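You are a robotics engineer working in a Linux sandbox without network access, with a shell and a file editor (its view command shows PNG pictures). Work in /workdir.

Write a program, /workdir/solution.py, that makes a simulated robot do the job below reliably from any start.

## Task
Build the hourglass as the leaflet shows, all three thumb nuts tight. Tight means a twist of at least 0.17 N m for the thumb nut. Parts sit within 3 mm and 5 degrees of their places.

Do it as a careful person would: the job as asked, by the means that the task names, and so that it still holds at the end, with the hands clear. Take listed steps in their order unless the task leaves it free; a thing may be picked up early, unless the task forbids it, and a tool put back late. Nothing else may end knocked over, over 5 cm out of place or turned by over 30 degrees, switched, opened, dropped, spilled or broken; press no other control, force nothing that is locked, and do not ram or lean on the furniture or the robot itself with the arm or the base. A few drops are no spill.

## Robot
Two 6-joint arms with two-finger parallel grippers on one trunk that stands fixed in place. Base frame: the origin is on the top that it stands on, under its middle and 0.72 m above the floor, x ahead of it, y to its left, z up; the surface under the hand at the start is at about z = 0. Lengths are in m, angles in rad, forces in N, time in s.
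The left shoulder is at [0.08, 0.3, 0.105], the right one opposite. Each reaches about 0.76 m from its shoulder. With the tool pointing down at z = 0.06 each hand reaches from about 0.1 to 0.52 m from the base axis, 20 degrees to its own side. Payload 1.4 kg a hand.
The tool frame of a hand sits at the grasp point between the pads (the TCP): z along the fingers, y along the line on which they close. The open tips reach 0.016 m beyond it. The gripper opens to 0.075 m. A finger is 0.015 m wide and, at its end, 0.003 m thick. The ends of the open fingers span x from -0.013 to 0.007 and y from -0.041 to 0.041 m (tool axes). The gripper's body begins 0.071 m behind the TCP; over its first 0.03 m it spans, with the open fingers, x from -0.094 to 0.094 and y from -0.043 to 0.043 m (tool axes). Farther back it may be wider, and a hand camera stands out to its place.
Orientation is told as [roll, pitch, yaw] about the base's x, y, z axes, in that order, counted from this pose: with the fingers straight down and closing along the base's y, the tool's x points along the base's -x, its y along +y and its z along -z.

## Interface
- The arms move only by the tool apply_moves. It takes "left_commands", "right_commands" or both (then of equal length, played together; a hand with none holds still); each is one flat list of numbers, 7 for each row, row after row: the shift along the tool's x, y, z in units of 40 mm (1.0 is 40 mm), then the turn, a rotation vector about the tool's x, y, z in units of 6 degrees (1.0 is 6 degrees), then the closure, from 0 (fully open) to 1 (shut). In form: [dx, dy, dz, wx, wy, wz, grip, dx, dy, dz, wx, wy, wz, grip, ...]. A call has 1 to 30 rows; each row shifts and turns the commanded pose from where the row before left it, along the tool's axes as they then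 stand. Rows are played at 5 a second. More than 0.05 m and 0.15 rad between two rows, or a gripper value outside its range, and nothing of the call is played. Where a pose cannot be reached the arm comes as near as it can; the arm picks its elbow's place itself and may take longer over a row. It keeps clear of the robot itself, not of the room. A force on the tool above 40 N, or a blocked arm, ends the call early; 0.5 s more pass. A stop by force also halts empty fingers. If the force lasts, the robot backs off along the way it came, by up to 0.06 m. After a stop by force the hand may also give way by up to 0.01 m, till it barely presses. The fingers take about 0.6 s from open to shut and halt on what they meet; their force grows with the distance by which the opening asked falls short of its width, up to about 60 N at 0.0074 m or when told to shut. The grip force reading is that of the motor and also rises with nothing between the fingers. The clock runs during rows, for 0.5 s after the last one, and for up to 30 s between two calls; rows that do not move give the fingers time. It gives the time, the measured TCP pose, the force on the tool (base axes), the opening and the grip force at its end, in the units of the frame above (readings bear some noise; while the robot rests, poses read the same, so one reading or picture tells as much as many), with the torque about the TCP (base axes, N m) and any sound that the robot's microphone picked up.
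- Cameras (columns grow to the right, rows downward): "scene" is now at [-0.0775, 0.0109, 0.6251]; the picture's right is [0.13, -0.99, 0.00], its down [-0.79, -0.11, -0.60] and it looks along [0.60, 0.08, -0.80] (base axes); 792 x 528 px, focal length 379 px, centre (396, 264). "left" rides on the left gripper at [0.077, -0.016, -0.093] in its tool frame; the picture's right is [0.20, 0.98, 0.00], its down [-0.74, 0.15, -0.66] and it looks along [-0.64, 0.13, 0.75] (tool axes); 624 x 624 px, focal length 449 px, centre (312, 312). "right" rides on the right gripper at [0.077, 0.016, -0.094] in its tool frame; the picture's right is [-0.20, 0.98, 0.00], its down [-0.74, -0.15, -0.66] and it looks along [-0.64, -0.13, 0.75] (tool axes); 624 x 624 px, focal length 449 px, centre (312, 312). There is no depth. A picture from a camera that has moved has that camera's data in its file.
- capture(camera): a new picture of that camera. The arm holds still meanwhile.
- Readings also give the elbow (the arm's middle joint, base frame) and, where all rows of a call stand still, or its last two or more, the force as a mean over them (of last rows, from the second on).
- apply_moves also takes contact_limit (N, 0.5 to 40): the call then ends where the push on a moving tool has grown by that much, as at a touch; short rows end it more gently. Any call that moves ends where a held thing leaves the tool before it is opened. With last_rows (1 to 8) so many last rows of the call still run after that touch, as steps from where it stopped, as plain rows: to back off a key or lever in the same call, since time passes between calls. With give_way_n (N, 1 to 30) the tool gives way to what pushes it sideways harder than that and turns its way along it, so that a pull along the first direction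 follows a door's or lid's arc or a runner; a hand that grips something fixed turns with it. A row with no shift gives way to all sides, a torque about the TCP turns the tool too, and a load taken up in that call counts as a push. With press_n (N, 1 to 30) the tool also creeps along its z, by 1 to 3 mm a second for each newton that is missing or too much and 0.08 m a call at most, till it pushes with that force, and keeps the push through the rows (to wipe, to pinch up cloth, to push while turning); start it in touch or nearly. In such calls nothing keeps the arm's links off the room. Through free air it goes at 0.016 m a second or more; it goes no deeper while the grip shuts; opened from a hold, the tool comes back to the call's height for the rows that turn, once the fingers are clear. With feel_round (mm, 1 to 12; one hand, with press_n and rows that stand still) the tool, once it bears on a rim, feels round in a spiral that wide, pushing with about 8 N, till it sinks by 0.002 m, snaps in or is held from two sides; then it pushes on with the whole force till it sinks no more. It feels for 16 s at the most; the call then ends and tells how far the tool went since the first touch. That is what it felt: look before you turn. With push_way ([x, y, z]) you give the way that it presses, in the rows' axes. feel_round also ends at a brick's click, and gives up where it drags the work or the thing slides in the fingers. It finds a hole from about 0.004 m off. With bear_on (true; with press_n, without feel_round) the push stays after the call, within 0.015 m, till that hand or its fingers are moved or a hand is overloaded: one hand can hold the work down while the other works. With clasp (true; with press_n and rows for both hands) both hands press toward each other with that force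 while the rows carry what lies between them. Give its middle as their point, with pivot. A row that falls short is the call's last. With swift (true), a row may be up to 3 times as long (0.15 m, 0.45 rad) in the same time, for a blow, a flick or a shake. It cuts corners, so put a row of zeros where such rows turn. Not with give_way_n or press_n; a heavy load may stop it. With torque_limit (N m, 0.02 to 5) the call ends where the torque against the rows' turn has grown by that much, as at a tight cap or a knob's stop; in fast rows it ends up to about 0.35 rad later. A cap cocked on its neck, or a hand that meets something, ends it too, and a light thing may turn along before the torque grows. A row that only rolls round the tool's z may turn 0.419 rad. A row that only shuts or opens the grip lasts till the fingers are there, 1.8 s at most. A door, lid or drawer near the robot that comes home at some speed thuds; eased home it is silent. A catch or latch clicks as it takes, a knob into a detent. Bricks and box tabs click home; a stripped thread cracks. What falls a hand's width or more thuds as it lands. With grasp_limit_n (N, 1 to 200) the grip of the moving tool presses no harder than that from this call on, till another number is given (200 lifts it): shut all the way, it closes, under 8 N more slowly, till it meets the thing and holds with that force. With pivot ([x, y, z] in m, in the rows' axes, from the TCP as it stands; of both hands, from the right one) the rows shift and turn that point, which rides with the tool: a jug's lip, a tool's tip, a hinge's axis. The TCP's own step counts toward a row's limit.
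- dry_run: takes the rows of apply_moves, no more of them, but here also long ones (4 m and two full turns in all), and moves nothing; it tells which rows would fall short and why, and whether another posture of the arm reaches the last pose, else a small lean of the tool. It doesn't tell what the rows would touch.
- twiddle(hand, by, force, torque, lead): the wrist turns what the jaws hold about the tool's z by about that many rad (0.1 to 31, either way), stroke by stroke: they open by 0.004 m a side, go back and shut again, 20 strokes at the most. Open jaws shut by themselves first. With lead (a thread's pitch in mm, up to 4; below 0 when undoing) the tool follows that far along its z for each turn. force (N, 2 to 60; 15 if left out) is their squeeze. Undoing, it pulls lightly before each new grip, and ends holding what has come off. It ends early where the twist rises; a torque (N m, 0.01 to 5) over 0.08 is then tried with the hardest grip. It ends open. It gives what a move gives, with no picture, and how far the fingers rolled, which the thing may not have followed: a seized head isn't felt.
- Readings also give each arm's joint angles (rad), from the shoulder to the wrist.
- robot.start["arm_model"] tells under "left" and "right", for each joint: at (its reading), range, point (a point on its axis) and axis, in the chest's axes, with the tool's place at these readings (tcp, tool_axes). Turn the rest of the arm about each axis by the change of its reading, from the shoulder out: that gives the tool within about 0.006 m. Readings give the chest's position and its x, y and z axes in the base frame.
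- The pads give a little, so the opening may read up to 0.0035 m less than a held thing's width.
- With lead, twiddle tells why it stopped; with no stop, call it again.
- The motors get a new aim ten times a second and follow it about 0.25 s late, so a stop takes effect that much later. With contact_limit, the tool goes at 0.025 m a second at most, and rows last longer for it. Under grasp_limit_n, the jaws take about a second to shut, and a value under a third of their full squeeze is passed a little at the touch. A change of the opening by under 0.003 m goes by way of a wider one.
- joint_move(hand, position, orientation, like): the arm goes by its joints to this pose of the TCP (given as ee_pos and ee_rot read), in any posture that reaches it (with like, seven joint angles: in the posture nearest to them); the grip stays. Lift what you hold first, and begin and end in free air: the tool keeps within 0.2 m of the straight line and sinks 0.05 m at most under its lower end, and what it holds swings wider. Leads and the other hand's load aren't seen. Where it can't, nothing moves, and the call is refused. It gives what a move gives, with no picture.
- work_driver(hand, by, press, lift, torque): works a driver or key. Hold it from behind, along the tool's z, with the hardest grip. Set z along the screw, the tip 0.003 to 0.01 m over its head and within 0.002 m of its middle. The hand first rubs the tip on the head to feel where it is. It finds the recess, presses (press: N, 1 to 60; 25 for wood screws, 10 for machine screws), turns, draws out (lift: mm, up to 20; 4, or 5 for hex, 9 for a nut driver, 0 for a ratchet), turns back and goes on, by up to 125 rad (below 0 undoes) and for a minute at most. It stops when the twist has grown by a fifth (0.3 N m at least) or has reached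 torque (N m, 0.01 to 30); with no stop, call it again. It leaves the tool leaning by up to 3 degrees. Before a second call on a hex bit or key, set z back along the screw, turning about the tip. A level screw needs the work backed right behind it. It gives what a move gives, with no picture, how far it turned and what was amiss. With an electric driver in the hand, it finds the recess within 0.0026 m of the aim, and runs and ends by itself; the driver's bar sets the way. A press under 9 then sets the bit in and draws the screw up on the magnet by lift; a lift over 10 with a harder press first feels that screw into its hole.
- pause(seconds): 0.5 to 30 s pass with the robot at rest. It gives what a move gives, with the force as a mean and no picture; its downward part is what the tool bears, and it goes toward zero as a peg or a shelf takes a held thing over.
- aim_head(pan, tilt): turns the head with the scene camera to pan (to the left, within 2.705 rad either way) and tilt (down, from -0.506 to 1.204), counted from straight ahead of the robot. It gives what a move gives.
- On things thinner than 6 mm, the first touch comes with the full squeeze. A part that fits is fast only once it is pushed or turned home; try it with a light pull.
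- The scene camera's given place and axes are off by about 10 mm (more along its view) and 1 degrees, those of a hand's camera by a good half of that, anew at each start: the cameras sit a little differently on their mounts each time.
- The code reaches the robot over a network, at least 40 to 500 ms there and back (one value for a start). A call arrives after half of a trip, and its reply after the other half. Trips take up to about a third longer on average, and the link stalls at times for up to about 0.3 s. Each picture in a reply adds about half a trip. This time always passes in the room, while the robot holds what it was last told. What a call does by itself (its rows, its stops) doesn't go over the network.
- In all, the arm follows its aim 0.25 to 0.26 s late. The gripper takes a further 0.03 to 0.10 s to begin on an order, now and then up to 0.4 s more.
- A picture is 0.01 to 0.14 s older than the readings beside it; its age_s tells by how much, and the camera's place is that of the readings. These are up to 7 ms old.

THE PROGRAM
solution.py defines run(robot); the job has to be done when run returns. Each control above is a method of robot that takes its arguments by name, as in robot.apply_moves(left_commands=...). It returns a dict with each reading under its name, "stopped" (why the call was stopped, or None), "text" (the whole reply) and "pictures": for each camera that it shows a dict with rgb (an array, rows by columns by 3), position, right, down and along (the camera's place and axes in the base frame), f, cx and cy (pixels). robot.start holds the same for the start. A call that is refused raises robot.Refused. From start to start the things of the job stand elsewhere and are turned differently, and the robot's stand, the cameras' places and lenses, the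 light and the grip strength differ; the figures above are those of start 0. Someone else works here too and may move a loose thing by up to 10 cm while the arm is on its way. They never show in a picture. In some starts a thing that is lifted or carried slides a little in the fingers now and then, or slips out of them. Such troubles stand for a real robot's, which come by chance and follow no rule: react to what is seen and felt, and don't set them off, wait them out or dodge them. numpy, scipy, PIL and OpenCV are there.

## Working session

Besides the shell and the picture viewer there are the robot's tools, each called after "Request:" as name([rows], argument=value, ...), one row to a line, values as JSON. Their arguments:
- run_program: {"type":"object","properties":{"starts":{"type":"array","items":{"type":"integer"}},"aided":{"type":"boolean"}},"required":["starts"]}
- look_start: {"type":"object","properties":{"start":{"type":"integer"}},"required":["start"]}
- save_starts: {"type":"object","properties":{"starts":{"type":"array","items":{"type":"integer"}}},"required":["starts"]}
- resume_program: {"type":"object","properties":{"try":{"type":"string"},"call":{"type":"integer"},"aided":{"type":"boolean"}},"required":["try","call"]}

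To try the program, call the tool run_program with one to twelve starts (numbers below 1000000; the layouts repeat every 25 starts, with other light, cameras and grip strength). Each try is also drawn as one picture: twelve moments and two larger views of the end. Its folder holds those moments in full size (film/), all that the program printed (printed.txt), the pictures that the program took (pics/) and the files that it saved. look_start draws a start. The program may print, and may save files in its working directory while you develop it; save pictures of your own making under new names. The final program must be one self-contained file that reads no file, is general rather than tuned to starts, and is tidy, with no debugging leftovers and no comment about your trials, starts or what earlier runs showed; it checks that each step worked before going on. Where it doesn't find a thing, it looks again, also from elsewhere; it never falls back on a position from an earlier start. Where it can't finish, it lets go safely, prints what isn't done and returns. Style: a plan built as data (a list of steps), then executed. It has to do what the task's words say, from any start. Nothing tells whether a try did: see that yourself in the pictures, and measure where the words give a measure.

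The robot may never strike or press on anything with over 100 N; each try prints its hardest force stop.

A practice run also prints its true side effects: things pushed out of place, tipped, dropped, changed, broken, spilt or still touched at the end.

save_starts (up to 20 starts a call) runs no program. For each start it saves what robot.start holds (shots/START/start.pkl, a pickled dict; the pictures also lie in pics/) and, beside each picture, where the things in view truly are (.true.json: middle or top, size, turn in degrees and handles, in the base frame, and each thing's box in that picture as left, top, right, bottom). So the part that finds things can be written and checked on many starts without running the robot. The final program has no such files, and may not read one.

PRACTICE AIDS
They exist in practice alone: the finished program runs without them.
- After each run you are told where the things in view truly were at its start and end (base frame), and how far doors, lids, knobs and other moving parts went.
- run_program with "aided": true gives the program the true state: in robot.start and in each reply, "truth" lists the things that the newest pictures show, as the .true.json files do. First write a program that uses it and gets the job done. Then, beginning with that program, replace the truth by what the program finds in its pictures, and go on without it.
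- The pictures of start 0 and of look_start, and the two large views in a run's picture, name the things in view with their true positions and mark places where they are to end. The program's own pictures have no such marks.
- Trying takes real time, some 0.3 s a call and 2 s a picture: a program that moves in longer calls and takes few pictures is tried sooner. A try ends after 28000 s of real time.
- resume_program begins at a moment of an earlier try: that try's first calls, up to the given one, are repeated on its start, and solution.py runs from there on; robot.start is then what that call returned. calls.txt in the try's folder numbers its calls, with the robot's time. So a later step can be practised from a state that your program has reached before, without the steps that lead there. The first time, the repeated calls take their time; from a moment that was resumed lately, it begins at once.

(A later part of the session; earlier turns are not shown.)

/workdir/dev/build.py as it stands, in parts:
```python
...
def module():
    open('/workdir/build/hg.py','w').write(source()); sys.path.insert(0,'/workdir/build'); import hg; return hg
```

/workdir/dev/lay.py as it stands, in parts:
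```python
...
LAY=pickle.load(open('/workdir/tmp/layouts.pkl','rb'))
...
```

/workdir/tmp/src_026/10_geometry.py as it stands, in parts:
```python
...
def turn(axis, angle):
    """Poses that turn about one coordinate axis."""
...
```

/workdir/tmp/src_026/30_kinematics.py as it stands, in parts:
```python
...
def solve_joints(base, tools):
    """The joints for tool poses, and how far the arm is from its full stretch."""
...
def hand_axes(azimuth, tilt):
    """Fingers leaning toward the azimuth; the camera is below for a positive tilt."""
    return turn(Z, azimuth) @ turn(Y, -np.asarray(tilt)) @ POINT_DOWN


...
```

```bash
cd /workdir; cat src/60_arm.py; cat dev/harness.py; cat tmp/stub.py; cat dev/build.py
```

```text
# -------------------------------------------------------------------- arms

CAMERA_AXES = np.array([[0.203, 0.9792, 0], [-0.7384, 0.1531, -0.6567], [-0.6431, 0.1332, 0.7541]])
CAMERA_PLACES = {"left": (0.0773, -0.0161, -0.094), "right": (0.0775, 0.016, -0.0925)}
CAMERA_BODY = Solid.box((-0.016, 0.016), (-0.016, 0.016), (-0.026, 0.002))
BASES = {"left": np.array([0.06, 0.3, 0.0]), "right": np.array([0.06, -0.3, 0.0])}
# The robot keeps its hand, as if open, out of boxes about its base and links: centre, half sizes.
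GUARD_BOXES = np.array([[(0, 0, 0), (36, 103, 53)], [(8, 0, 91), (44, 33, 29)],
                        [(2, 0, 136), (37, 18, 161)]]) * MM
HAND_SECTIONS = np.array([(15, -9, 6, 43), (-14, -29, 7, 44), (-59, -96, 5, 63), (-91, -92, -3, 58)])
GUARDED_HAND = np.array([(x, side * y, z) for ends in zip(HAND_SECTIONS, HAND_SECTIONS[1:])
                         for z, least, most, y in np.linspace(*ends, 3)
                         for x in np.linspace(least, most, 3) for side in (-1, 0, 1)]) * MM
LINK_MASSES = [(1, 1.3, (0, 0, UPPER_ARM / 2)), (2, 1.0, (0, 0, FOREARM / 2)),
               (3, 0.45, (0, 0, WRIST / 2)), (5, 0.9, (0.008, 0, 0.06))]
POSE_NOISE = np.repeat([0.2, 1.1], 3)   # of the tool's pose, for each radian of the joints'
OFFSET_DOUBT = np.array([1.5, 1.8, 2.0, 2.2, 2.0, 2.5]) * DEG
SLACK_DOUBT = np.array([0.1, 0.12, 0.15, 0.2, 0.15, 0.2]) * DEG
FLEX = np.array([0, 0.05, 0.2, 0.3, 0.2, 0]) * DEG    # per N m
FLEX_DOUBT = np.array([0, 0.08, 0.25, 0.5, 0.4, 0.4]) * DEG


def orthonormal(matrix):
    left, _, right = np.linalg.svd(matrix)
    return left @ right


def camera_pose(position, axes):
    pose = shift(*position)
    pose[:3, :3] = orthonormal(np.array(axes, float).T)
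    return pose


def shot_pose(shot):
    return camera_pose(shot["position"], [shot["right"], shot["down"], shot["along"]])


def camera_mount(side):
    """The pose that a hand's camera is meant to have in the tool's frame."""
    sign = 1 if side == "left" else -1
    return camera_pose(CAMERA_PLACES[side], CAMERA_AXES * [1, sign, 1] * [[sign], [1], [1]])


class Arm(Posed):
    """An arm: what its motors read, where it truly is, and what it was last told.

    A true joint angle is the motor's plus a fixed offset, a slack that changes
    with the posture, and a flex that grows with the weight on the joint.
    """

    def __init__(self, estimate, side, reading):
        self.estimate, self.side = estimate, side
        self.sign = 1 if side == "left" else -1
        self.base = BASES[side]
        self.errors = np.array([np.zeros(6), np.zeros(6), FLEX])
        self.slot = estimate.enrol(self, np.r_[OFFSET_DOUBT, SLACK_DOUBT, FLEX_DOUBT])
        self.mount = camera_mount(side)
        self.camera = Frame(self, self.mount, doubt(5.5, 5.5, 0.45, 0.45))
        self.tips = Frame(self, np.eye(4), np.zeros(6))
        self.knows_tips = False
        self.held = self.motors = None
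        self.barred = []    # postures that the robot has declined
        self.read(reading)
        self.told_mount = inverse(self.tool_at(self.motors)) @ shot_pose(reading["pictures"][side])

    def tool_at(self, joints):
        return link_frames(self.base, joints)[..., TOOL, :, :]

    def solve(self, tools):
        """The joints for tool poses, and their room to the nearest limit (below 0: no way)."""
        joints, stretch = solve_joints(self.base, tools)
        motors = joints - self.errors[0]
        return joints, np.minimum(np.minimum(motors - LOWEST, HIGHEST - motors).min(-1), stretch)

    def told_pose(self, reading):
        roll, pitch, yaw = reading[self.side + "_ee_rot"]
        return (shift(*reading[self.side + "_ee_pos"])
                @ turn(Z, yaw) @ turn(Y, pitch) @ turn(X, roll) @ POINT_DOWN)

    def read(self, reading):
        """Takes in the joint angles and the tool's pose, each of which has noise of its own."""
        self.gap = reading[self.side + "_finger_gap"]
        motors = np.delete(reading[self.side + "_joint angles"], 2)
        motors[4] -= np.pi / 2
        motors[[0, 4, 5]] *= -self.sign
        self.note_motors(motors, self.told_pose(reading), POSE_NOISE)

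    def read_shot(self, shot):
        """Takes in how far the arm has crept on, by the camera's place in a picture."""
        self.note_motors(self.motors, shot_pose(shot) @ inverse(self.told_mount), POSE_NOISE / 8)

    def note_motors(self, motors, told, noise):
        tool = self.tool_at(motors)
        rows = twist_about(tool[:3, 3]) @ joint_twists(self.base, motors)
        motors = motors + rows.T @ np.linalg.solve(rows @ rows.T + np.diag(noise ** 2),
                                                   twist_to(told, tool))
        if self.motors is not None:
            keep = np.exp(-norm(motors - self.motors) / 0.8 - 0.001)
            self.estimate.loosen(slice(self.slot.start + 6, self.slot.start + 12),
                                 SLACK_DOUBT * np.sqrt(1 - keep ** 2), keep)
            self.errors[1] *= keep
        self.motors = motors
        self.torques = self.weight_torques(motors) + self.load_torques(motors)
        self.correct(np.zeros(18))

    def torques_of(self, joints, masses):
        frames, twists = link_frames(self.base, joints), joint_twists(self.base, joints)
        torques = np.zeros(6)
        for link, mass, centre in masses:
            point = (frames[link] @ shift(*centre))[:3, 3]
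            torques[:link + 1] -= 9.81 * mass * (twist_about(point) @ twists)[2, :link + 1]
        return torques

    def weight_torques(self, joints):
        return self.torques_of(joints, LINK_MASSES)

    def load_torques(self, joints):
        if self.held is None:
            return np.zeros(6)
        centre = (self.held.local @ shift(z=min(self.held.shape.height / 2, 0.05)))[:3, 3]
        return self.torques_of(joints, [(TOOL, self.held.shape.mass, centre)])

    def motors_for(self, joints):
        """The motor angles that give these true joint angles."""
        offset, slack, flex = self.errors
        return joints - offset - slack - flex * (self.weight_torques(joints)
                                                 + self.load_torques(joints))

    def correct(self, step):
        self.errors += step.reshape(3, 6)
        offset, slack, flex = self.errors
        self.joints = self.motors + offset + slack + flex * self.torques
        self.frames = link_frames(self.base, self.joints)
        self.pose = self.frames[TOOL]
        self.twists = joint_twists(self.base, self.joints)

    def jacobian(self):
        rows = np.zeros((6, len(self.estimate.covariance)))
        rows[:, self.slot] = np.c_[self.twists, self.twists, self.twists * self.torques]
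        return rows

    def body(self, gap):
        """Its solids as (name, link, pose on the link, solid)."""
        parts = [("link", link, np.eye(4), solid) for link, solid in LINKS]
        parts += [("palm", TOOL, np.eye(4), solid) for solid in (PALM, MOTOR)]
        parts.append(("camera", TOOL, self.camera.local, CAMERA_BODY))
        parts.append(("camera", TOOL, shift(0, self.mount[1, 3] / 2, 0), CAMERA_STALK))
        for side in (1, -1):
            aside = shift(y=side * gap / 2)
            parts += [("tip", TOOL, aside, FINGERTIPS[side]),
                      ("finger", TOOL, aside, FINGER_ROOTS[side])]
        return parts

    def guard_gaps(self, motors):
        """For each posture, how far the hand is from where the robot doesn't let it go."""
        frames = link_frames(self.base, motors)
        points = np.vstack([GUARDED_HAND, carry(self.mount, CAMERA_BODY.corners)])
        zones = [(shift(*base), GUARD_BOXES[0]) for base in BASES.values()]
        zones += [(frames[:, link], GUARD_BOXES[link + 1]) for link in (0, 1)]
        gaps = np.ones(len(motors))
        for frame, (centre, halves) in zones:
            tools = shift(*-centre) @ inverse(frame) @ frames[:, TOOL]
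            near = norm(np.maximum(abs(tools[:, :3, 3]) - halves, 0)) < 0.2
            beyond = abs(carry(tools[near], points)) - halves
            distances = norm(np.maximum(beyond, 0)) + np.minimum(beyond.max(-1), 0)
            gaps[near] = np.minimum(gaps[near], distances.min(1))
        return gaps - 5 * MM

    def balls(self, parked=False):
        """Roughly the room that it takes, or will take when it is parked, for the other arm."""
        if parked:
            return np.array([[*self.base[:2], z, 0.06] for z in np.arange(0.105, 0.4, 0.05)])
        knots = np.vstack([self.frames[[1, 2, 3, 5], :3, 3],
                           carry(self.pose, np.array([[-CRANK, 0, -0.07], [0, 0, -0.03]]))])
        centres = np.vstack([np.linspace(a, b, 6) for a, b in zip(knots, knots[1:])]
                            + [self.camera.pose[:3, 3]])
        return np.c_[centres, np.where(np.arange(len(centres)) < 2, 0.055, 0.07)]
"""development harness: tracing, checkpoints, truth comparison"""
import os; os.environ.setdefault('OMP_NUM_THREADS','1'); os.environ.setdefault('OPENBLAS_NUM_THREADS','1')
import sys, types, pickle, time, traceback, functools, io, linecache, builtins
sys.path.insert(0,'/workdir/dev')
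import numpy as np, cv2
import build, draw
np.set_printoptions(precision=3,suppress=True,linewidth=220)
def load(src=None,path='hg_src.py'):
    src=src or build.source()
    if path: open(path,'w').write(src)
    hg=types.ModuleType('hg'); sys.modules['hg']=hg
    linecache.cache['hg.py']=(len(src),None,src.splitlines(True),'hg.py')
    exec(compile(src,'hg.py','exec'),hg.__dict__); hg.LOG=lambda *a:None; return hg
def shared(hg):
    return {k:v for k,v in vars(hg).items() if isinstance(v,hg.Shape)}
def dump(hg,obj,path,robot):
    ids={id(v):k for k,v in shared(hg).items()}
    class P(pickle.Pickler):
        def persistent_id(s,o):
            if o is robot: return 'robot'
            if isinstance(o,hg.Picture): return 'none'
            return ids.get(id(o))
    P(open(path,'wb')).dump(obj)
def undump(hg,path,robot=None):
    class U(pickle.Unpickler):
        def persistent_load(s,k): return robot if k=='robot' else None if k=='none' else getattr(hg,k)
    return U(open(path,'rb')).load()
def short(a):
    if isinstance(a,np.ndarray):
        if a.shape==(4,4): return 'P'+str((a[:3,3]*1000).round(1))
        return str(a) if a.size<8 else 'arr%s'%(a.shape,)
    if hasattr(a,'cost'): return '<%.1f %s>'%(a.cost,'' if getattr(a,'grip',None) is None else '%s %s tilt %.0f'%(a.arm.side,(a.part.middle*1000).round(),np.degrees(np.arctan2(a.grip.tool[0,2],-a.grip.tool[2,2]))))
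    if hasattr(a,'shape') and hasattr(a.shape,'name'): return a.shape.name.split()[-1]
    if hasattr(a,'name'): return a.name.split()[-1]
    if hasattr(a,'side'): return a.side
    if hasattr(a,'arm'): return a.arm.side
    if isinstance(a,(float,np.floating)): return '%.4g'%a
    if isinstance(a,(list,tuple)): return '['+','.join(short(x) for x in a[:6])+']'
    if isinstance(a,(int,str,bool,np.bool_,type(None))): return str(a)
    return type(a).__name__
class Spy:
    until=1e99
    def __init__(s,robot,out):
        s.r=robot; s.start=robot.start; s.Refused=robot.Refused; s.n=0; s.t=robot.start['time_s']; s.out=out; s.depth=0
        s.truth=robot.start.get('truth'); s.pics=0; s.replies=open('replies.pkl','wb'); s.shot=None
    def log(s,*a): print('%4d %6.1f %s'%(s.n,s.t,' '*s.depth)+' '.join(x if isinstance(x,str) else short(x) for x in a),file=s.out,flush=True)
    def __getattr__(s,name):
        f=getattr(s.r,name)
        def call(**kw):
            try: r=f(**kw)
            except s.Refused as e:
                s.log('REFUSED',name,str(e)[:300]); raise
            s.n+=1
            if time.time()>s.until: raise TimeoutError('real time cap')
            s.t=r.get('time_s',s.t); s.truth=r.get('truth',s.truth); s.last=r
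            pickle.dump((s.n,name,kw,{k:v for k,v in r.items() if k!='pictures'}),s.replies); s.replies.flush()
            if r.get('stopped'): s.log('STOPPED',name,r['stopped'])
            for l in r.get('text','').split('\n'):
                if 'heard' in l or 'short' in l and 'row' in l: s.log('TEXT',l[:200])
            return r
        return call
TRACE={'Builder':None,'Scout':None,'Mover':['travel','settle','withdraw','shut','open_to','restart','glide'],'World':['forget']}
QUIET={'holder','fetch','ready','landing','cost_of_gap','check_hold','sight','fit','place_of','height_over','nearest','sits','occupant','has_slipped','spare_parts','make_way','likeliest_spot','suppose_seated','note_hold','comb','park','is_on','strokes','holds','wring','eyes','vantage','resting_place','upper_ring'}
def instrument(hg,spy,pics=True):
    from lay import true_pose
    hg.LOG=spy.log
    hg.print=lambda *a:(spy.log('PRINT',*a), builtins.print(a[0][:160]) if not a[0].startswith('  ') else None)
    def wrap(owner,name):
        f=getattr(owner,name); meth=isinstance(owner,type)
        @functools.wraps(f)
        def g(*a,**k):
            args=' '.join(short(x) for x in a[meth:]); leaf=meth and owner.__name__ in ('Mover','World') or not meth
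            if not leaf: spy.log(name,args)
            spy.depth+=1; c=time.process_time(); n=spy.n; r='EXC'
            try:
                r=f(*a,**k); return r
            finally:
                spy.depth-=1
                if leaf: spy.log(name,args,'->',short(r),'calls %d cpu %.1f'%(spy.n-n,time.process_time()-c),*(['gap %.1f'%(a[0].arm.gap*1000)] if name=='shut' else []))
        setattr(owner,name,g)
    for cn,names in TRACE.items():
        c=getattr(hg,cn)
        for n in names or [n for n,v in vars(c).items() if isinstance(v,types.FunctionType) and n[0]!='_' and n not in QUIET]:
            if hasattr(c,n): wrap(c,n)
    for n in ('choose_pick','choose_stroke'):
        if hasattr(hg,n): wrap(hg,n)
    def err(w,t):
        T=[x for x in spy.truth or [] if x['name'].replace('faux ','')==t.shape.name]
        if not T: return ''
        m=t.middle; x=min(T,key=lambda x:np.linalg.norm(np.array(x['centre'])-m))
        if t.shape in hg.SCENERY: e=(t.pose[:3,3]-true_pose(hg,x,t.shape)[:3,3])*1000
        else: e=(m-x['centre'])*1000
        return '(%.0f,%.0f,%.0f%s)'%(*e,' t%.0f/%.0f'%(np.degrees(hg.lean(t.pose)),x['tilt']) if x['tilt']>1.5 or hg.lean(t.pose)>.03 else '')
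    take_in=hg.World.take_in; discover=hg.World.discover; observe=hg.World.observe; res={}
    def obs(w,t,*a):
        res[t]=r=observe(w,t,*a); return r
    hg.World.observe=obs
    def ti(w,eye,shot,things=None):
        res.clear(); c=time.process_time()
        if pics: dump(hg,(w,eye,{k:v for k,v in shot.items() if k!='rgb'},things),'st/%04d.pkl'%spy.n,spy); cv2.imwrite('st/%04d.png'%spy.n,shot['rgb'][:,:,::-1])
        take_in(w,eye,shot,things)
        spy.log('look',eye,'cpu %.1f'%(time.process_time()-c),*['%s%s%s'%('' if r else '!',short(t)[:4],err(w,t)) for t,r in res.items() if r is not None and t.found],
                *['held?'+err(w,a.held) for a in w.arms.values() if a.held and res.get(a.held,1) is None])
        if pics: cv2.imwrite('ov/%04d.jpg'%spy.n,draw.overlay(hg,w),[1,80])
    hg.World.take_in=ti
    def di(w,shape,*a,**k):
        was=set(w.found()); c=time.process_time(); discover(w,shape,*a,**k); new=[t for t in w.found() if t not in was]
        if new or time.process_time()-c>1: spy.log('discover',shape,*a,'cpu %.1f'%(time.process_time()-c),*['%s%s'%((t.middle*1000).round(),err(w,t)) for t in new])
    hg.World.discover=di
    attempt=hg.attempt
    def at(builder,step):
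        spy.builder=builder; k=next(i for i,s in enumerate(hg.FULL) if s is step)
        def act(b,seat):
            dump(hg,(builder,k,spy.n),'ck/%04d_%d.pkl'%(spy.n,k),spy); spy.log('=== step',k,step.title); spy.step=k
            return getattr(builder,step.skill.__name__)(seat)
        return attempt(builder,hg.Step(step.title,act,step.seat))
    hg.attempt=at; hg.FULL=list(hg.PLAN)
def run(robot,hg=None,pics=True,steps=None,after=None,minutes=1e6):
    Spy.until=time.time()+60*minutes
    hg=hg or load()
    for d in ('st','ov','ck'): os.makedirs(d,exist_ok=True)
    spy=Spy(robot,open('trace.txt','w')); instrument(hg,spy,pics); spy.step=-1
    if steps is not None: hg.PLAN=[hg.FULL[i] for i in steps]
    try:
        if robot.start['time_s']>1:
            b,k,spy.n=undump(hg,open('/workdir/dev/resume.txt').read().strip(),spy)
            hg.PLAN=[s for s in hg.PLAN if any(s is f for f in hg.FULL[k:])]
            hg.Builder.__new__=lambda c,*a:b; hg.Builder.__init__=lambda *a:None
        hg.run(spy)
        if after: after(hg,spy)
    except Exception:
        spy.log(traceback.format_exc()); print(traceback.format_exc()[-700:])
    n=sum('PRINT   ' in l for l in open('trace.txt'))
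    print('step',spy.step,'calls',spy.n,'t %.0f'%spy.t,'cpu %.0f'%time.process_time(),'retries',n)
import sys, os
sys.path.insert(0, '/workdir/dev')
import harness
def run(robot):
    hg = harness.load(); hg.TRIES = 6
    harness.run(robot, hg, minutes=80)
import glob, sys, os, shutil
def source(): return '\n\n'.join(open(f).read().rstrip('\n')+'\n' for f in sorted(glob.glob('/workdir/src/*.py')))
def module():
    open('/workdir/build/hg.py','w').write(source()); sys.path.insert(0,'/workdir/build'); import hg; return hg
```

```bash
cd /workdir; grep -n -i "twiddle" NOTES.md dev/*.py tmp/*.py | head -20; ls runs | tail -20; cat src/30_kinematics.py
```

```text
023_start92
023_start94
023_start95
024_start77
024_start78
024_start86
024_start94
025_start7
026_start53
026_start54
026_start60
026_start61
026_start62
026_start64
026_start65
026_start67
026_start70
026_start72
026_start73
026_start74
# -------------------------------------------------------------- kinematics
# Joints: base turn, shoulder, elbow, wrist pitch, wrist yaw, roll.

SHOULDER, UPPER_ARM, FOREARM, BEND = (0.02, 0.0, 0.105), 0.264, 0.2522, 0.2402
WRIST, HAND, CRANK = 0.074, 0.1663, 0.044
CHAIN = [(shift(), Z), (shift(*SHOULDER), Y), (shift(z=UPPER_ARM) @ turn(Y, -BEND), Y),
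         (shift(z=FOREARM) @ turn(Y, BEND), Y), (shift(z=WRIST), X), (shift(), Z)]
TOOL = len(CHAIN)
LOWEST = np.array([-2.55, -1.536, BEND + 0.1, -1.536, -1.536, -2.059])
HIGHEST = np.array([2.55, 2.059, 3.054, 1.536, 1.536, 2.059])
POINT_DOWN = turn(Y, np.pi)
FULL_GAP = 75 * MM
PAD = np.array([0.5 * MM, 0, 9 * MM])   # the spot of the fingertips that bears on a part


def link_frames(base, joints):
    """The frames of the six links and of the tool."""
    frame, frames = shift(*base), []
    for i, (offset, axis) in enumerate(CHAIN):
        frame = frame @ offset @ turn(axis, joints[..., i])
        frames.append(frame)
    return np.stack(frames + [frame @ shift(CRANK, 0, HAND)], -3)


def joint_twists(base, joints):
    """One column for each joint: its motion as a twist about the base's origin."""
    frames = link_frames(base, joints)
    axes = np.array([frames[i, :3, axis] for i, (_, axis) in enumerate(CHAIN)])
    return np.vstack([cross(frames[:TOOL, :3, 3], axes).T, axes.T])


def solve_joints(base, tools):
    """The joints for tool poses, and how far the arm is from its full stretch."""
    wrist = (tools @ shift(-CRANK, 0, -HAND))[..., :3, 3] - base
    azimuth = heading(wrist)
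    along = (turn(Z, -azimuth) @ tools)[..., :3, 2]
    pitch = np.arctan2(along[..., 0], along[..., 2]) % (2 * np.pi)
    yaw = -np.arcsin(np.clip(along[..., 1], -1, 1))
    out = norm(wrist[..., :2]) - SHOULDER[0] - WRIST * np.sin(pitch)
    up = wrist[..., 2] - SHOULDER[2] - WRIST * np.cos(pitch)
    cosine = (out ** 2 + up ** 2 - UPPER_ARM ** 2 - FOREARM ** 2) / (2 * UPPER_ARM * FOREARM)
    fold = np.arccos(np.clip(cosine, -1, 1))
    shoulder = np.arctan2(out, up) - np.arctan2(FOREARM * np.sin(fold),
                                                UPPER_ARM + FOREARM * np.cos(fold))
    rest = turn(X, -yaw) @ turn(Y, -pitch) @ turn(Z, -azimuth) @ tools
    joints = np.stack([azimuth, shoulder, fold + BEND, pitch - shoulder - fold - BEND, yaw,
                       heading(rest[..., :3, 0])], -1)
    return joints, 2 * (0.992 - cosine)


def hand_axes(azimuth, tilt):
    """Fingers leaning toward the azimuth; the camera is below for a positive tilt."""
    return turn(Z, azimuth) @ turn(Y, -np.asarray(tilt)) @ POINT_DOWN


def finger(sections, side):
    """A stretch of a finger from (z, least x, thickness) sections in mm."""
    return Solid([[x * MM, side * y * MM, z * MM] for z, least, thickness in sections
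                  for x in (least, 7) for y in (0, thickness)])


FINGERTIPS = {side: finger([(16, -7, 3), (-12, -28, 7)], side) for side in (1, -1)}
FINGER_ROOTS = {side: finger([(-12, -28, 7), (-56, -90, 25), (-70, -94, 25)], side)
                for side in (1, -1)}
PALM = Solid.box((-0.094, 0.028), (-0.043, 0.043), (-0.1, -0.07))
MOTOR = Solid.prism([(0.03, -0.2), (0.03, -0.1)], (-CRANK, 0))
LINKS = [(1, Solid.box((-0.035, 0.035), (-0.045, 0.045), (-0.03, UPPER_ARM + 0.03))),
         (2, Solid.box((-0.075, 0.03), (-0.035, 0.035), (-0.02, FOREARM + 0.02))),
         (3, Solid.box((-0.095, 0.03), (-0.033, 0.033), (-0.03, WRIST + 0.033)))]
CAMERA_STALK = Solid([[x + dx, y, z + dz] for x, z in ((-0.015, -0.125), (0.085, -0.112))
                      for y in (-0.014, 0.014) for dx, dz in ((0, -0.007), (0, 0.007))])
```

```bash
cd /workdir; cat src/70_world.py
```

```text
# ------------------------------------------------------------------- world

INVENTORY = [FOOT, TOP, LEAFLET, BOARD, PLANT, BULB] + 3 * [COLUMN, COLLAR, NUT] + 2 * [CORK]
SCENERY = (LEAFLET, BOARD, PLANT)
SCENERY_MARGIN = 8 * MM
WALL_BEHIND_LEAFLET = 0.21


def model_doubt(shape):
    """How far the best fit of a shape's model may lie from the truth."""
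    return doubt(4, 4, 1.5, 1.5) if shape in SCENERY else doubt(0.15, 0.3, 0.15, 0.1)


def spread_of(shape):
    """How far from the foot a thing of this shape is looked for."""
    return 0.6 if shape.radius < 0.05 else 0.9


@dataclass
class Rest:
    """A way in which a shape can rest on the table, and how exactly it does."""
    pose: np.ndarray
    sigmas: np.ndarray


def upright_rests(shape):
    if shape in (BULB, COLUMN):
        return [Rest(shift(z=BOARD_HEIGHT * (shape is COLUMN)), doubt(0, 5, 0.2))]
    period, count = {FOOT: (120, 20), TOP: (120, 15), LEAFLET: (180, 40),
                     BOARD: (180, 18)}.get(shape, (0, 1))
    return [Rest(turn(Z, i * period * DEG / count), doubt(0, 0.1, 0.05, period / count))
            for i in range(count)]


def fallen_rests(shape):
    """Lying on its side; the bulb may also lean, and a nut may lie on its dome."""
    if shape not in (BULB, COLUMN, COLLAR, NUT):
        return []
    pivot = 0.03 if shape is BULB else shape.height / 2
    yaws = np.arange(0, 360 if shape in (BULB, NUT) else 180, 12 if shape.height > 0.1 else 20)
    tilts = {BULB: [(90, 2), (50, 12)]}.get(shape, [(90, 2)])
    rests = [Rest(shift(z=shape.radius) @ turn(Z, yaw * DEG) @ turn(Y, tilt * DEG) @ shift(z=-pivot),
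                  doubt(0, 2 + spread / 4, spread, 8))
             for yaw in yaws for tilt, spread in tilts]
    if shape is NUT:
        rests.append(Rest(shift(z=shape.height) @ POINT_DOWN, doubt(0, 1, 10)))
    return rests


class World:
    """The robot, the things about it, and what its cameras tell of them."""

    scenery_margin = SCENERY_MARGIN

    def __init__(self, robot):
        self.robot = robot
        self.estimate = Estimate()
        self.base, self.head = Anchor(self.estimate), Anchor(self.estimate)
        self.arms = {side: Arm(self.estimate, side, robot.start) for side in ("left", "right")}
        self.cameras = {side: arm.camera for side, arm in self.arms.items()}
        self.cameras["scene"] = Frame(self.head, np.eye(4), doubt(7, 14, 0.7, 0.7))
        self.things = [Thing(self.base, shape) for shape in INVENTORY]
        self.foot, self.top, self.leaflet, self.board, self.plant, self.bulb = self.things[:6]
        self.bench = []     # where parts were found
        self.table_tones = {}
        self.pictures = 0
        self.eye = self.picture = None

    def all_of(self, shape):
        return [thing for thing in self.things if thing.shape is shape]

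    def found(self):
        return [thing for thing in self.things if thing.found]

    def loose(self, shape):
        return [thing for thing in self.all_of(shape) if thing.found and not thing.fitted]

    def assembly(self):
        return [self.foot] + [thing for thing in self.things if thing.fitted and thing.found]

    def sees(self, thing):
        return thing.seen_at == self.pictures

    def sees_assembly(self):
        return any(self.sees(thing) for thing in self.assembly())

    def padding(self, thing):
        """Room to leave about a thing for what is not known of it."""
        return self.scenery_margin if thing.shape in SCENERY else 0.0 if thing.seen_near else 4 * MM

    @contextlib.contextmanager
    def keeping_from_scenery(self, margin):
        self.scenery_margin = margin
        try:
            yield
        finally:
            self.scenery_margin = SCENERY_MARGIN

    def wall(self):
        """The plane of the wall behind the leaflet, as a normal and an offset."""
        if not self.leaflet.found:
            return np.array([0, 0, 0, 1.0])
        front = self.leaflet.pose
        return np.r_[front[:3, 1], WALL_BEHIND_LEAFLET - front[:3, 1] @ front[:3, 3]]

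    def look(self, eye, things=None):
        """Takes a picture and refines these things, or all that it shows."""
        self.take_in(eye, self.robot.capture(camera=eye)["pictures"][eye], things)

    def take_in(self, eye, shot, things=None):
        self.eye, self.picture = eye, Picture(shot)
        self.pictures += 1
        if eye == "scene":
            self.head.pose = shot_pose(shot)
        else:
            self.arms[eye].read_shot(shot)
            self.find_fingertips(self.arms[eye])
        self.learn_table_tone()
        unsure = [thing for thing in things or self.found() if not self.observe(thing, True)]
        if self.bulb.fitted and self.foot in unsure and not any(
                self.sees(thing) and thing.shape in (COLLAR, COLUMN) for thing in self.assembly()):
            self.follow_assembly()
        for thing in unsure:
            self.observe(thing)

    def find_fingertips(self, arm):
        """Learns from the open fingers in the picture how the camera sits on the hand."""
        if arm.knows_tips or arm.gap < FULL_GAP - MM:
            return
        sighting = Matcher(self.picture, OPEN_FINGERS).fit(arm.tips.pose_in(self.camera),
                                                           arm.tips.covariance_in(self.camera))
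        if sighting.support > 0.75:
            arm.tips.measure(self.camera, *sighting.softened(doubt(0.1, 0.2, 1.5, 1.5)))
            arm.knows_tips = True

    @property
    def camera(self):
        return self.cameras[self.eye]

    def learn_table_tone(self):
        spots = np.array(list(itertools.product(np.arange(0.1, 0.55, 0.02),
                                                np.arange(-0.55, 0.55, 0.02), [0])))
        spots = carry(inverse(self.camera.pose), spots)
        spots = spots[self.matcher(None).visible(spots)]
        tones = self.table_tones.setdefault(self.eye, [])
        if len(spots) > 60:
            x, y = self.picture.project(spots).astype(int).T
            tone = self.picture.tone[y, x]
            tone = tone[(tone[:, 2] > 4.2) & (tone[:, 0] > -0.3)]
            if len(tone) > 30:
                tones.append(np.median(tone[tone[:, 0] <= np.median(tone[:, 0]) + 0.02], axis=0))
        self.picture.table_tone = np.median(tones or [[-0.1, -0.03, 4.8]], axis=0)

    def matcher(self, shape, but=None):
        """A matcher for the last picture that knows what stands in the way."""
        screens = [(solid, thing.pose, 0.3 * MM) for thing in self.found() if thing is not but
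                   for solid in thing.shape.solids]
        for side, arm in self.arms.items():
            own = side == self.eye
            margin = 0.5 * MM if own else 2.5 * MM if arm.held else 10 * MM
            screens += [(solid, arm.frames[link] @ local, margin)
                        for name, link, local, solid in arm.body(arm.gap)
                        if not own or name in ("tip", "finger", "palm")]
        camera = self.camera.pose
        intos = [inverse(pose) @ camera for _, pose, _ in screens]
        return Matcher(self.picture, shape,
                       [(solid, into, (solid.centre - into[:3, 3]) @ into[:3, :3], margin)
                        for (solid, _, margin), into in zip(screens, intos)])

    def observe(self, thing, only_if_sure=False):
        """Fits the thing to the last picture; gives whether it was there, or None if hidden."""
        ends = carry(thing.pose_in(self.camera), np.outer([0, 0.5, 1], [0, 0, thing.shape.height]))
        if not self.picture.shows(ends, -100).any():
            return None
        if self.eye != "scene" and not thing.seen_near and only_if_sure:
            thing.loosen(thing.leeway())
        pose, rows = thing.looks(self.camera)
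        covariance = (rows @ self.estimate.covariance @ rows.T
                      + np.diag(model_doubt(thing.shape) ** 2))
        stir = twist_axes(thing.parent.pose_in(self.camera)) @ thing.leeway()
        matcher = self.matcher(thing.shape, thing)
        stirred = self.foot if thing.fitted and not self.sees_assembly() else thing
        for scale in (1,) if stirred.fitted else (1, 5):
            sighting = matcher.fit(pose, covariance + scale ** 2 * stir @ stir.T)
            surprise = sighting.surprise(pose, covariance) if sighting.points else np.inf
            convincing = sighting.convincing(thing.shape, strictly=scale > 1)
            if only_if_sure and not (convincing and sighting.support > SURE and surprise < 25):
                return None
            if convincing or thing.shape is FOOT and sighting.plausible() and surprise < 25:
                if surprise > 40:
                    stirred.loosen(3 * scale * stirred.leeway())
                self.accept(thing, sighting)
                return True
            if sighting.shown < 0.6:
                return None
        thing.misses += 1
        return False

    def follow_assembly(self):
        """Finds the foot by the outline of all that is on it, in case it has been shifted."""
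        foot, camera, was = self.foot, self.camera, self.foot.local

        def fit(sigmas):
            outlines = [self.matcher(thing.shape, thing).outline(thing.pose_in(camera))[:3]
                        for thing in self.assembly()]
            pose, stir = foot.pose_in(camera), twist_axes(inverse(camera.pose)) * sigmas
            return Matcher(self.picture, Silhouette(outlines, pose)).fit(
                pose, foot.covariance_in(camera) + stir @ stir.T)

        unmoved = fit(doubt(1, 0, 0, 1))
        if unmoved.points < 50 or unmoved.support > 0.65:
            return
        for sigmas in (doubt(8, 0, 0, 8), doubt(15, 0, 0, 15), doubt(45, 0, 0, 25))[:2 + foot.misses]:
            foot.local = camera.pose @ fit(sigmas).pose
            moved, foot.local = fit(doubt(3, 0, 0, 5)), was
            if moved.points >= 50 and moved.support > max(unmoved.support + 0.15, 0.62):
                foot.loosen(2 * sigmas)
                return foot.measure(camera, *moved.softened(doubt(1, 1, 1, 1)))

    def forget(self, thing):
        stood = thing.found and thing.parent is self.base and thing.sightings > 2
        thing.missed_at = thing.pose if stood else None
        thing.put(self.base, None, np.zeros(6))
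        thing.misses, thing.fitted = 0, False
        for other in self.things:
            if other.parent is thing and not other.fitted:
                self.forget(other)

    def accept(self, thing, sighting):
        thing.measure_looks(self.camera, *sighting.softened(model_doubt(thing.shape)))
        thing.misses, thing.seen_at = 0, self.pictures
        thing.sightings += 1
        if self.eye != "scene" and not thing.seen_near and thing.shape not in SCENERY:
            self.bench.append(thing.middle)
        thing.seen_near |= self.eye != "scene"

    def in_reach(self, spots, spread=0.6):
        """Which places, within the spread of the foot, could hold a part.

        What lies beyond the plant belongs to the next workplace.
        """
        near = np.min([norm(spots[:, :2] - arm.base[:2]) for arm in self.arms.values()], 0)
        inside = (near < 0.85) & (spots[:, 0] > -0.12)
        if self.foot.found:
            inside &= norm(spots[:, :2] - self.foot.middle[:2]) < spread
        if self.leaflet.found:
            front = self.leaflet.pose
            inside &= (spots[:, :2] - front[:2, 3]) @ front[:2, 1] > -WALL_BEHIND_LEAFLET - 0.03
        if self.plant.found and self.foot.found:
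            parts = [thing.middle for thing in self.found() if thing.shape not in SCENERY]
            away = unit((self.plant.middle - np.mean(parts, 0))[:2])
            inside &= (spots[:, :2] - self.plant.middle[:2]) @ away < 0.07
        return inside

    def is_taken(self, shape, pose):
        """Whether something else is known to be where this would be."""
        middle = (pose @ shift(z=min(shape.height / 2, 0.03)))[:3, 3]
        robot = [(arm.base, 0.075) for arm in self.arms.values()] + [(np.zeros(3), 0.06)]
        if any(norm(middle[:2] - centre[:2]) < radius for centre, radius in robot):
            return True
        for thing in self.found():
            local = carry(inverse(thing.pose), middle[None])[0]
            if thing.shape is BOARD:
                if shape in (CORK, TOP, FOOT) and (abs(local[:2]) < [0.09, 0.07]).all():
                    return True
            elif shape not in SCENERY:
                balls = thing.shape.balls
                room = 0.5 * min(shape.radius, 0.06)
                if ((norm(balls[:, :3] - local) < balls[:, 3] + room).any()
                        or thing.shape is TOP and norm(local[:2]) < TOP.radius):
                    return True
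        return False

    def discover(self, shape, fallen=False, around=None):
        """Searches the last picture for things of this shape that are not found yet."""
        wanted = [thing for thing in self.all_of(shape) if thing.local is None]
        rests = fallen_rests(shape) if fallen else upright_rests(shape)
        if not wanted or not rests:
            return
        camera = self.camera.pose
        table = inverse(camera)
        size = 3 * TILE if shape is LEAFLET else TILE
        tiles = np.array(list(itertools.product(np.arange(-0.08, 0.9, size),
                                                np.arange(-0.96, 1.0, size), [0])))
        useful = self.in_reach(tiles, spread_of(shape)) & self.picture.shows(carry(table, tiles), -40)
        if around is not None:
            useful &= norm(tiles[:, :2] - around[:2]) < 0.16
        sightings = []
        for pose, rest in self.candidates(shape, rests, table, tiles[useful, :2], size):
            sigmas = twist_axes(table) * (rest.sigmas + doubt(5, 3, 0.7))
            sighting = self.matcher(shape).fit(pose, sigmas @ sigmas.T)
            if sighting.convincing(shape, strictly=True):
                sightings.append((self.merit(shape, sighting), sighting, rest))
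        for merit, sighting, rest in sorted(sightings, key=lambda entry: -entry[0]):
            pose = self.camera.pose @ sighting.pose
            level = rest.pose.copy()
            if fallen:
                level = turn(Z, heading(pose[:3, 2]) - heading(rest.pose[:3, 2])) @ rest.pose
            elif rest.sigmas[5]:
                level = turn(Z, heading(pose[:3, 0]))
            level[:2, 3] = pose[:2, 3]
            if (wanted and merit > 0 and not self.is_taken(shape, pose)
                    and self.is_borne(shape, pose, 5 * MM)
                    and self.in_reach(pose[None, :3, 3], np.inf)[0]):
                thing = wanted.pop(0)
                thing.put(self.base, level, rest.sigmas * [1, 1, 1, 1, 1, 3] + doubt(50))
                thing.seen_near, thing.sightings = False, 0
                self.accept(thing, sighting)
                if self.is_false(thing):
                    self.forget(thing)
                    wanted.append(thing)
                elif shape in (COLLAR, COLUMN) and fallen and self.points_inward(thing):
                    thing.turn_over()

    def points_inward(self, thing):
        """Whether its upper end lies toward the nearer arm."""
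        ways = [thing.middle - arm.base for arm in self.arms.values()]
        return min(ways, key=norm) @ thing.pose[:3, 2] < 0

    def is_false(self, thing):
        """Whether it has turned out to be a thing found before, or to rest on nothing."""
        for other in self.all_of(thing.shape):
            if other is not thing and other.found and other.sightings >= thing.sightings:
                apart = (other.middle - thing.middle) @ thing.pose[:3, :3]
                if norm(apart[:2]) < 11 * MM and abs(apart[2]) < 11 * MM + thing.shape.height / 3:
                    return True
        return not self.is_borne(thing.shape, thing.pose, 0.0)

    def is_borne(self, shape, pose, slack):
        """Whether a part so posed stands on the table or the board, or leans on the leaflet."""
        if shape is COLUMN and lean(pose) < 20 * DEG:
            return -5 * MM - slack < pose[2, 3] < BOARD_HEIGHT + 6 * MM + slack
        if shape is BULB and 20 * DEG < lean(pose) < 72 * DEG and self.leaflet.found:
            upper = balls_of(shape, inverse(self.leaflet.pose) @ pose)[4:]
            gap = (LEAFLET.solids[0].distance(upper[:, :3]) - upper[:, 3]).min()
            return abs(gap - 3 * MM) < 15 * MM + slack
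        return True

    def candidates(self, shape, rests, table, tiles, size):
        """A few promising (pose, rest) for the shape, well apart from each other."""
        matcher = Matcher(self.picture, shape)
        if shape in (FOOT, TOP):
            discs = Matcher(self.picture, DISC).scan(table, upright_rests(DISC), tiles, size, 2)
            tiles = [(inverse(table) @ pose)[:2, 3] for _, pose, _ in discs[:6]]
            scored = matcher.scan(table, rests, tiles, 0.012, 2)
        else:
            level = 8 if shape is LEAFLET else 4 if len(rests) > 1 else 2
            scored = matcher.scan(table, rests, tiles, size, level)
        screened, chosen = self.matcher(shape), []
        for score, pose, rest in scored[:150]:
            ends = carry(pose, np.outer([0.2, 0.8], [0, 0, shape.height]))
            if (score > 0.2 and len(chosen) < 10
                    and all(norm(ends - other).max() > 0.012 for _, _, other in chosen)
                    and screened.visible(ends).any()
                    and self.is_borne(shape, inverse(table) @ pose, 15 * MM)
                    and not self.is_taken(shape, inverse(table) @ pose)):
                chosen.append((pose, rest, ends))
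        return [(pose, rest) for pose, rest, _ in chosen]

    @staticmethod
    def merit(shape, sighting):
        """Above 0 for a sighting that is good enough to believe with no other evidence."""
        return sighting.support + 0.5 * sighting.tint - (0.6 if shape is BULB else 0.7)
```

```bash
cd /workdir; cat dev/lay.py | head -40; cat > tmp/t1.py <<'E'
import sys; sys.path.insert(0,'/workdir/dev')
import build, numpy as np
hg=build.module()
from lay import LAY
np.set_printoptions(precision=2,suppress=True,linewidth=200)
base=hg.BASES['left']
for r in (0.15,0.2,0.25,0.3,0.35,0.4,0.45,0.5):
    out=[]
    for roll in (0,-45,45,-90,90):
        for tilt in range(0,50):
            t=hg.hand_axes(0,tilt*hg.DEG)@hg.turn(2,roll*hg.DEG); t[:3,3]=base+[r,0,0.192]
            j,s=hg.solve_joints(base,t)
            sp=min(np.minimum(j-hg.LOWEST,hg.HIGHEST-j).min(),s)
            if sp>0: out.append(tilt);break
        else: out.append(-1)
    print(r,out)
E
python3 tmp/t1.py
```

```text
import sys; sys.path.insert(0,'/workdir/dev')
import pickle, numpy as np
LAY=pickle.load(open('/workdir/tmp/layouts.pkl','rb'))
def true_pose(hg,x,shape):
    c=np.array(x['centre'],float); yaw=np.radians(x['yaw']); tilt=np.radians(x['tilt'])
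    if shape is hg.LEAFLET:
        P=hg.shift(c[0],c[1],0)@hg.turn(2,yaw)
        if P[:2,1]@c[:2]>0: P=P@hg.turn(2,np.pi)
        return P@hg.shift(y=.0965)
    if shape in (hg.BOARD,hg.PLANT): return hg.shift(c[0],c[1],0)@hg.turn(2,yaw)
    if shape is hg.FOOT: yaw-=np.radians(30)
    return hg.shift(*c)@hg.turn(2,yaw)@hg.turn(0,tilt)@hg.shift(z=-shape.height/2)
def fill(hg,w,k):
    for x in LAY[k%25]:
        t=next((t for t in w.things if t.shape.name==x['name'].replace('faux ','') and not t.found),None)
        if t is not None: t.put(w.base,true_pose(hg,x,t.shape),hg.doubt(1,1,.1,.1)); t.seen_near=True
0.15 [9, 10, 10, 13, 13]
0.2 [4, 5, 5, 6, 6]
0.25 [4, 4, 4, 3, 3]
0.3 [6, 5, 5, 4, 4]
0.35 [9, 8, 8, 5, 5]
0.4 [14, 12, 12, 9, 9]
0.45 [20, 18, 18, 13, 13]
0.5 [29, 26, 26, 19, 19]
```

```bash
cd /workdir; cat dev/tr.py | head -30; cat dev/t.sh; for s in 53 60 62 64 65 67 70 72 73 74; do echo "== $s"; awk '/=== step 11/{f=1} f{print} /=== step 12/{exit}' runs/026_start$s/*/trace.txt runs/026_start$s/trace.txt 2>/dev/null | grep -E "is_on|release|locate|press_down|PRINT" | head -4 | cut -c1-110; done
```

```text
"""truth of things by name over calls: python3 dev/tr.py run name from to"""
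import sys,pickle
def replies(run):
    f=open(f'/workdir/runs/{run}/replies.pkl','rb')
    while True:
        try: yield pickle.load(f)
        except EOFError: return
if __name__=='__main__':
    last=None
    for n,name,kw,r in replies(sys.argv[1]):
        if int(sys.argv[3])<=n<=int(sys.argv[4]):
            s=[(t['name'][-4:],t['centre'],t['yaw'],t['tilt']) for t in r.get('truth',[]) if any(k in t['name'] for k in sys.argv[2].split(','))]
            if s!=last: print(n,name,*s)
            last=s
#!/bin/bash
# t.sh run from to [grep]
awk -v a=$2 -v b=$3 '$1>=a && $1<=b' /workdir/runs/$1/trace.txt | grep -E "${4:-.}" | sed -E 's/ cpu [0-9.]+//; s/-> None//; s/arr\(6, 6\)//; s/  +/ /g; s/^ ?([0-9]+) [0-9.]+ /\1 /' | cut -c1-${W:-150}
== 53
== 60
== 62
== 64
== 65
== 67
== 70
== 72
== 73
== 74
```

```bash
cd /workdir; cat src/20_shapes.py | sed -n 130,250p
```

```text
        out = np.concatenate([np.cos(angles), np.sin(angles), 0 * angles], -1)
        limbs = (out * radius[:, None] + np.c_[axis, z]).reshape(-1, 3)
        normals = (out * outward[:, None] + UP * upward[:, None]).reshape(-1, 3)
        points = np.vstack([points[shown], limbs[grazed]])
        kept = slice(None) if self.glass is None else ~self.against_glass(eye, points)
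        return (points[kept], np.vstack([across[shown], normals[grazed]])[kept],
                np.r_[border[shown], np.ones(grazed.sum(), bool)][kept])

    def against_glass(self, eye, points):
        """Which points have the glass body in front of or behind them."""
        spots = points + np.linspace(-0.12, 0.12, 41)[:, None, None] * unit(eye - points)
        radii = np.interp(spots[..., 2], *self.glass.T[::-1], left=0, right=0)
        return (norm(spots[..., :2]) < radii - 0.5 * MM).any(0)

    def patches(self, eye):
        """Points that show the tint to the eye."""
        points, normals = self.skin[:, 0], self.skin[:, 1]
        points = points[dot(normals, unit(eye - points)) > 0.45]
        return points[::1 + len(points) // 30]


def tube(name, radius, bore, height, tint, spacing, mass):
    shape = Shape(name, height * MM, radius * MM, tint, spacing * MM, mass)
    shape.lathe([(bore, 1), (bore, 0), (radius, 0), (radius, height), (bore, height),
                 (bore, height - 1)])
    return shape.pillar(radius * MM, 0, height * MM)


def make_foot():
    shape = Shape("marble foot", ROD_TOP, 67 * MM, "brass", 7 * MM, 0.9)
    shape.lathe([(67, 0), (67, 18), (21, 18), (21, 13)], tinted=False)
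    shape.pillar(67 * MM, 0, FOOT_HEIGHT)
    for rod in RODS:
        shape.lathe([(2.5, 20), (2.5, 146)], rod)
        shape.lathe([(2.5, 146), (2.5, 184), (0, 184)], rod, spacing=3.5 * MM)
        shape.pillar(2.5 * MM, FOOT_HEIGHT, ROD_TOP, rod)
    return shape


def make_top():
    shape = Shape("marble top", 12 * MM, 67 * MM, "brass", 6 * MM, 0.45)
    shape.lathe([(60, 0), (67, 0), (67, 12), (15.5, 12), (15.5, 10)], tinted=False)
    for rod in RODS:
        shape.lathe([(5.7, 12), (3.5, 12)], rod)
        shape.rim(5.7 * MM, 12 * MM, (0, 1), (0, 1), rod, 3 * MM)
    return shape.pillar(67 * MM, 0, 12 * MM)


def make_cork():
    shape = Shape("cork ring", 12 * MM, 20 * MM, "cork", 4 * MM, 0.003)
    shape.lathe([(13, 0), (19.1, 0), (20.1, 1), (20.1, 11), (19.1, 12), (13, 12)])
    shape.crisp |= abs(shape.edges[:, 0, 2] - 6 * MM) > 5.5 * MM
    for z, up in ((1, -1), (11, 1)):
        shape.rim(13 * MM, z * MM, (0, up), (0, up), (0, 0), shape.spacing)
    return shape.pillar(20 * MM, 0, 12 * MM)


def make_bulb():
    half = [(0, 0), (10.5, 0), (12, 1.2), (12, 11.1), (23.4, 14.1), (27.7, 21.3), (28.2, 34.3),
            (23.7, 47), (9.4, 65.3), (3.2, 72.2)]
    profile = half + [(radius, 152 - z) for radius, z in half[::-1]]
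    shape = Shape("glass bulb", 152 * MM, 27.5 * MM, "sand", 4 * MM, 0.15).lathe(profile)
    shape.glass = np.array(profile) * MM
    shape.skin = shape.skin[abs(shape.skin[:, 0, 2] - 28 * MM) < 14 * MM]
    for flip, base in ((1, 0), (-1, shape.height)):
        shape.solids.append(Solid.prism([(r * MM, base + flip * z * MM) for r, z in half[4:]]))
        for radius, z in ((12, 7), (27.5, 33), (20, 47), (10, 63)):
            shape.add_balls([0, 0, base + flip * z * MM], radius * MM)
    return shape


def make_nut():
    shape = Shape("thumb nut", 18 * MM, 12.2 * MM, "black", 2.5 * MM, 0.01)
    shape.lathe([(4, 0), (12.2, 0), (12.2, 11.5), (10.5, 14), (7.5, 16.3), (4, 17.6), (0, 18)])
    return shape.pillar(12.2 * MM, 0, 18 * MM)


def make_leaflet():
    """It faces along its y axis; its frame lies under the middle of its lower edge."""
    across, along = np.array([-0.42, 0, 0]), np.array([0, -0.153, 0.263])
    shape = Shape("leaflet", 0.265, 0.21, "paper", 20 * MM).sheet(-across / 2, across, along)
    behind = -10 * MM * unit(cross(across, along))
    spots = itertools.product(np.linspace(-0.48, 0.48, 21), np.linspace(0.03, 0.97, 14))
    return shape.add_balls([a * across + b * along + behind for a, b in spots], 12 * MM)


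def make_board():
    shape = Shape("parts board", BOARD_HEIGHT, 0.11, "wood", 10 * MM)
    shape.sheet(np.array([-0.09, -0.07, BOARD_HEIGHT]), np.array([0.18, 0, 0]),
                np.array([0, 0.14, 0]))
    spots = itertools.product(np.linspace(-0.085, 0.085, 13), np.linspace(-0.065, 0.065, 10), [0])
    return shape.add_balls(list(spots), 2 * MM)


def make_plant():
    shape = Shape("plant", 0.21, 0.07, "leaf", 8 * MM)
    shape.lathe([(20, 0), (45, 0), (45, 50), (41, 50)], tinted=False).lathe([(9, 55), (7, 105)])
    crown = [[out * 8 * MM + z * UP, out] for out in circle(8) for z in (0.15, 0.17)]
    shape.skin = np.vstack([shape.skin, crown])
    shape.pillar(45 * MM, 0, 50 * MM)
    return shape.add_balls([0, 0, 0.09], 0.03).add_balls([0, 0, 0.15], 0.075)


def make_fingertips():
    """The edges that a hand's camera sees of its own open fingers, in the tool's frame."""
    shape = Shape("fingertips", 16 * MM, 40 * MM, "black", 1.2 * MM)
    front = unit(np.array([1.0, 0, -1]))
    for side in (1, -1):
        for ends in (((4.5, 37.5, 14.55), (-4.5, 37.5, 14.25)),
                     ((-10.7, 37.5, 8), (-19.9, 37.5, -3)), ((6.6, 40.2, 13), (6.6, 43.3, -4))):
            shape.line(*np.array(ends) * [MM, side * MM, MM], front, front)
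    return shape


FOOT, TOP, CORK, BULB, NUT = make_foot(), make_top(), make_cork(), make_bulb(), make_nut()
COLLAR = tube("brass collar", 9.8, 3.3, 25, "brass", 2.5, 0.06)
COLUMN = tube("walnut column", 8, 3.3, 118, "walnut", 4, 0.015)
LEAFLET, BOARD, PLANT = make_leaflet(), make_board(), make_plant()
OPEN_FINGERS = make_fingertips()
DISC = Shape("marble disc", 15 * MM, 67 * MM, "marble", 9 * MM).lathe(
    [(67, 14), (67, 15), (19, 15), (19, 14)])
```

```bash
cd /workdir; ls runs/026_start70 | head -20; for s in 53 60 62 64 65 67 70 72 73 74; do f=runs/026_start$s/trace.txt; echo "== $s"; grep -A400 -m1 "=== step 11" $f | grep -E "is_on|release|locate|press_down|PRINT|=== step 12" | head -4 | cut -c1-110; done; find runs/026_start70 -name trace.txt
```

```text
calls.txt
ck
film
film.png
hg_src.py
ov
pics
printed.txt
replies.pkl
solution.py
st
trace.txt
== 53
 578  796.4    is_on [ 1.116  0.146 17.309] 5.691
 582  803.4  release left top
 585  807.0  locate top
 586  807.0  locate top top
== 60
 741 1057.6    is_on [ 0.843 -0.409 14.604] 8.396
 754 1081.4  release left top
 757 1084.4  locate top
 758 1084.4  locate top top
== 62
 716 1381.4    is_on [ 0.709 -1.217 16.619] 6.381
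 729 1413.0  release left top
 732 1417.8  locate top
 733 1417.8  locate top top
== 64
 860 1352.0    is_on [ 0.427 -0.452 16.686] 6.314
 876 1383.0  release left top
 879 1386.5  locate top
 880 1386.5  locate top top
== 65
 732 1087.4    is_on [ 0.991 -0.267 15.908] 7.092
 743 1109.9  release left top
 746 1114.3  locate top
 747 1114.3  locate top top
== 67
1022 1601.0    is_on [ 0.83   0.049 14.168] 8.832
1037 1631.8  release left top
1040 1635.7  locate top
1041 1635.7  press_down top
== 70
 602  960.3    is_on [ 0.217 -0.04  16.493] 6.507
 614  982.3  release left top
 617  986.9  locate top
 618  986.9  press_down top
== 72
 688 1077.0    is_on [ 0.467 -0.465 14.037] 8.963
 702 1105.9  release right top
 705 1109.6  locate top
 706 1109.6  locate top top
== 73
 801 1198.4    is_on [ 0.48  -0.296 15.509] 7.491
 814 1227.7  release left top
 817 1232.1  locate top
 818 1232.1  locate top top
== 74
 696 1103.9    is_on [ 0.781  0.552 13.709] 9.291
 707 1126.2  release right top
 710 1130.9  locate top
 711 1130.9  press_down top
runs/026_start70/trace.txt
```

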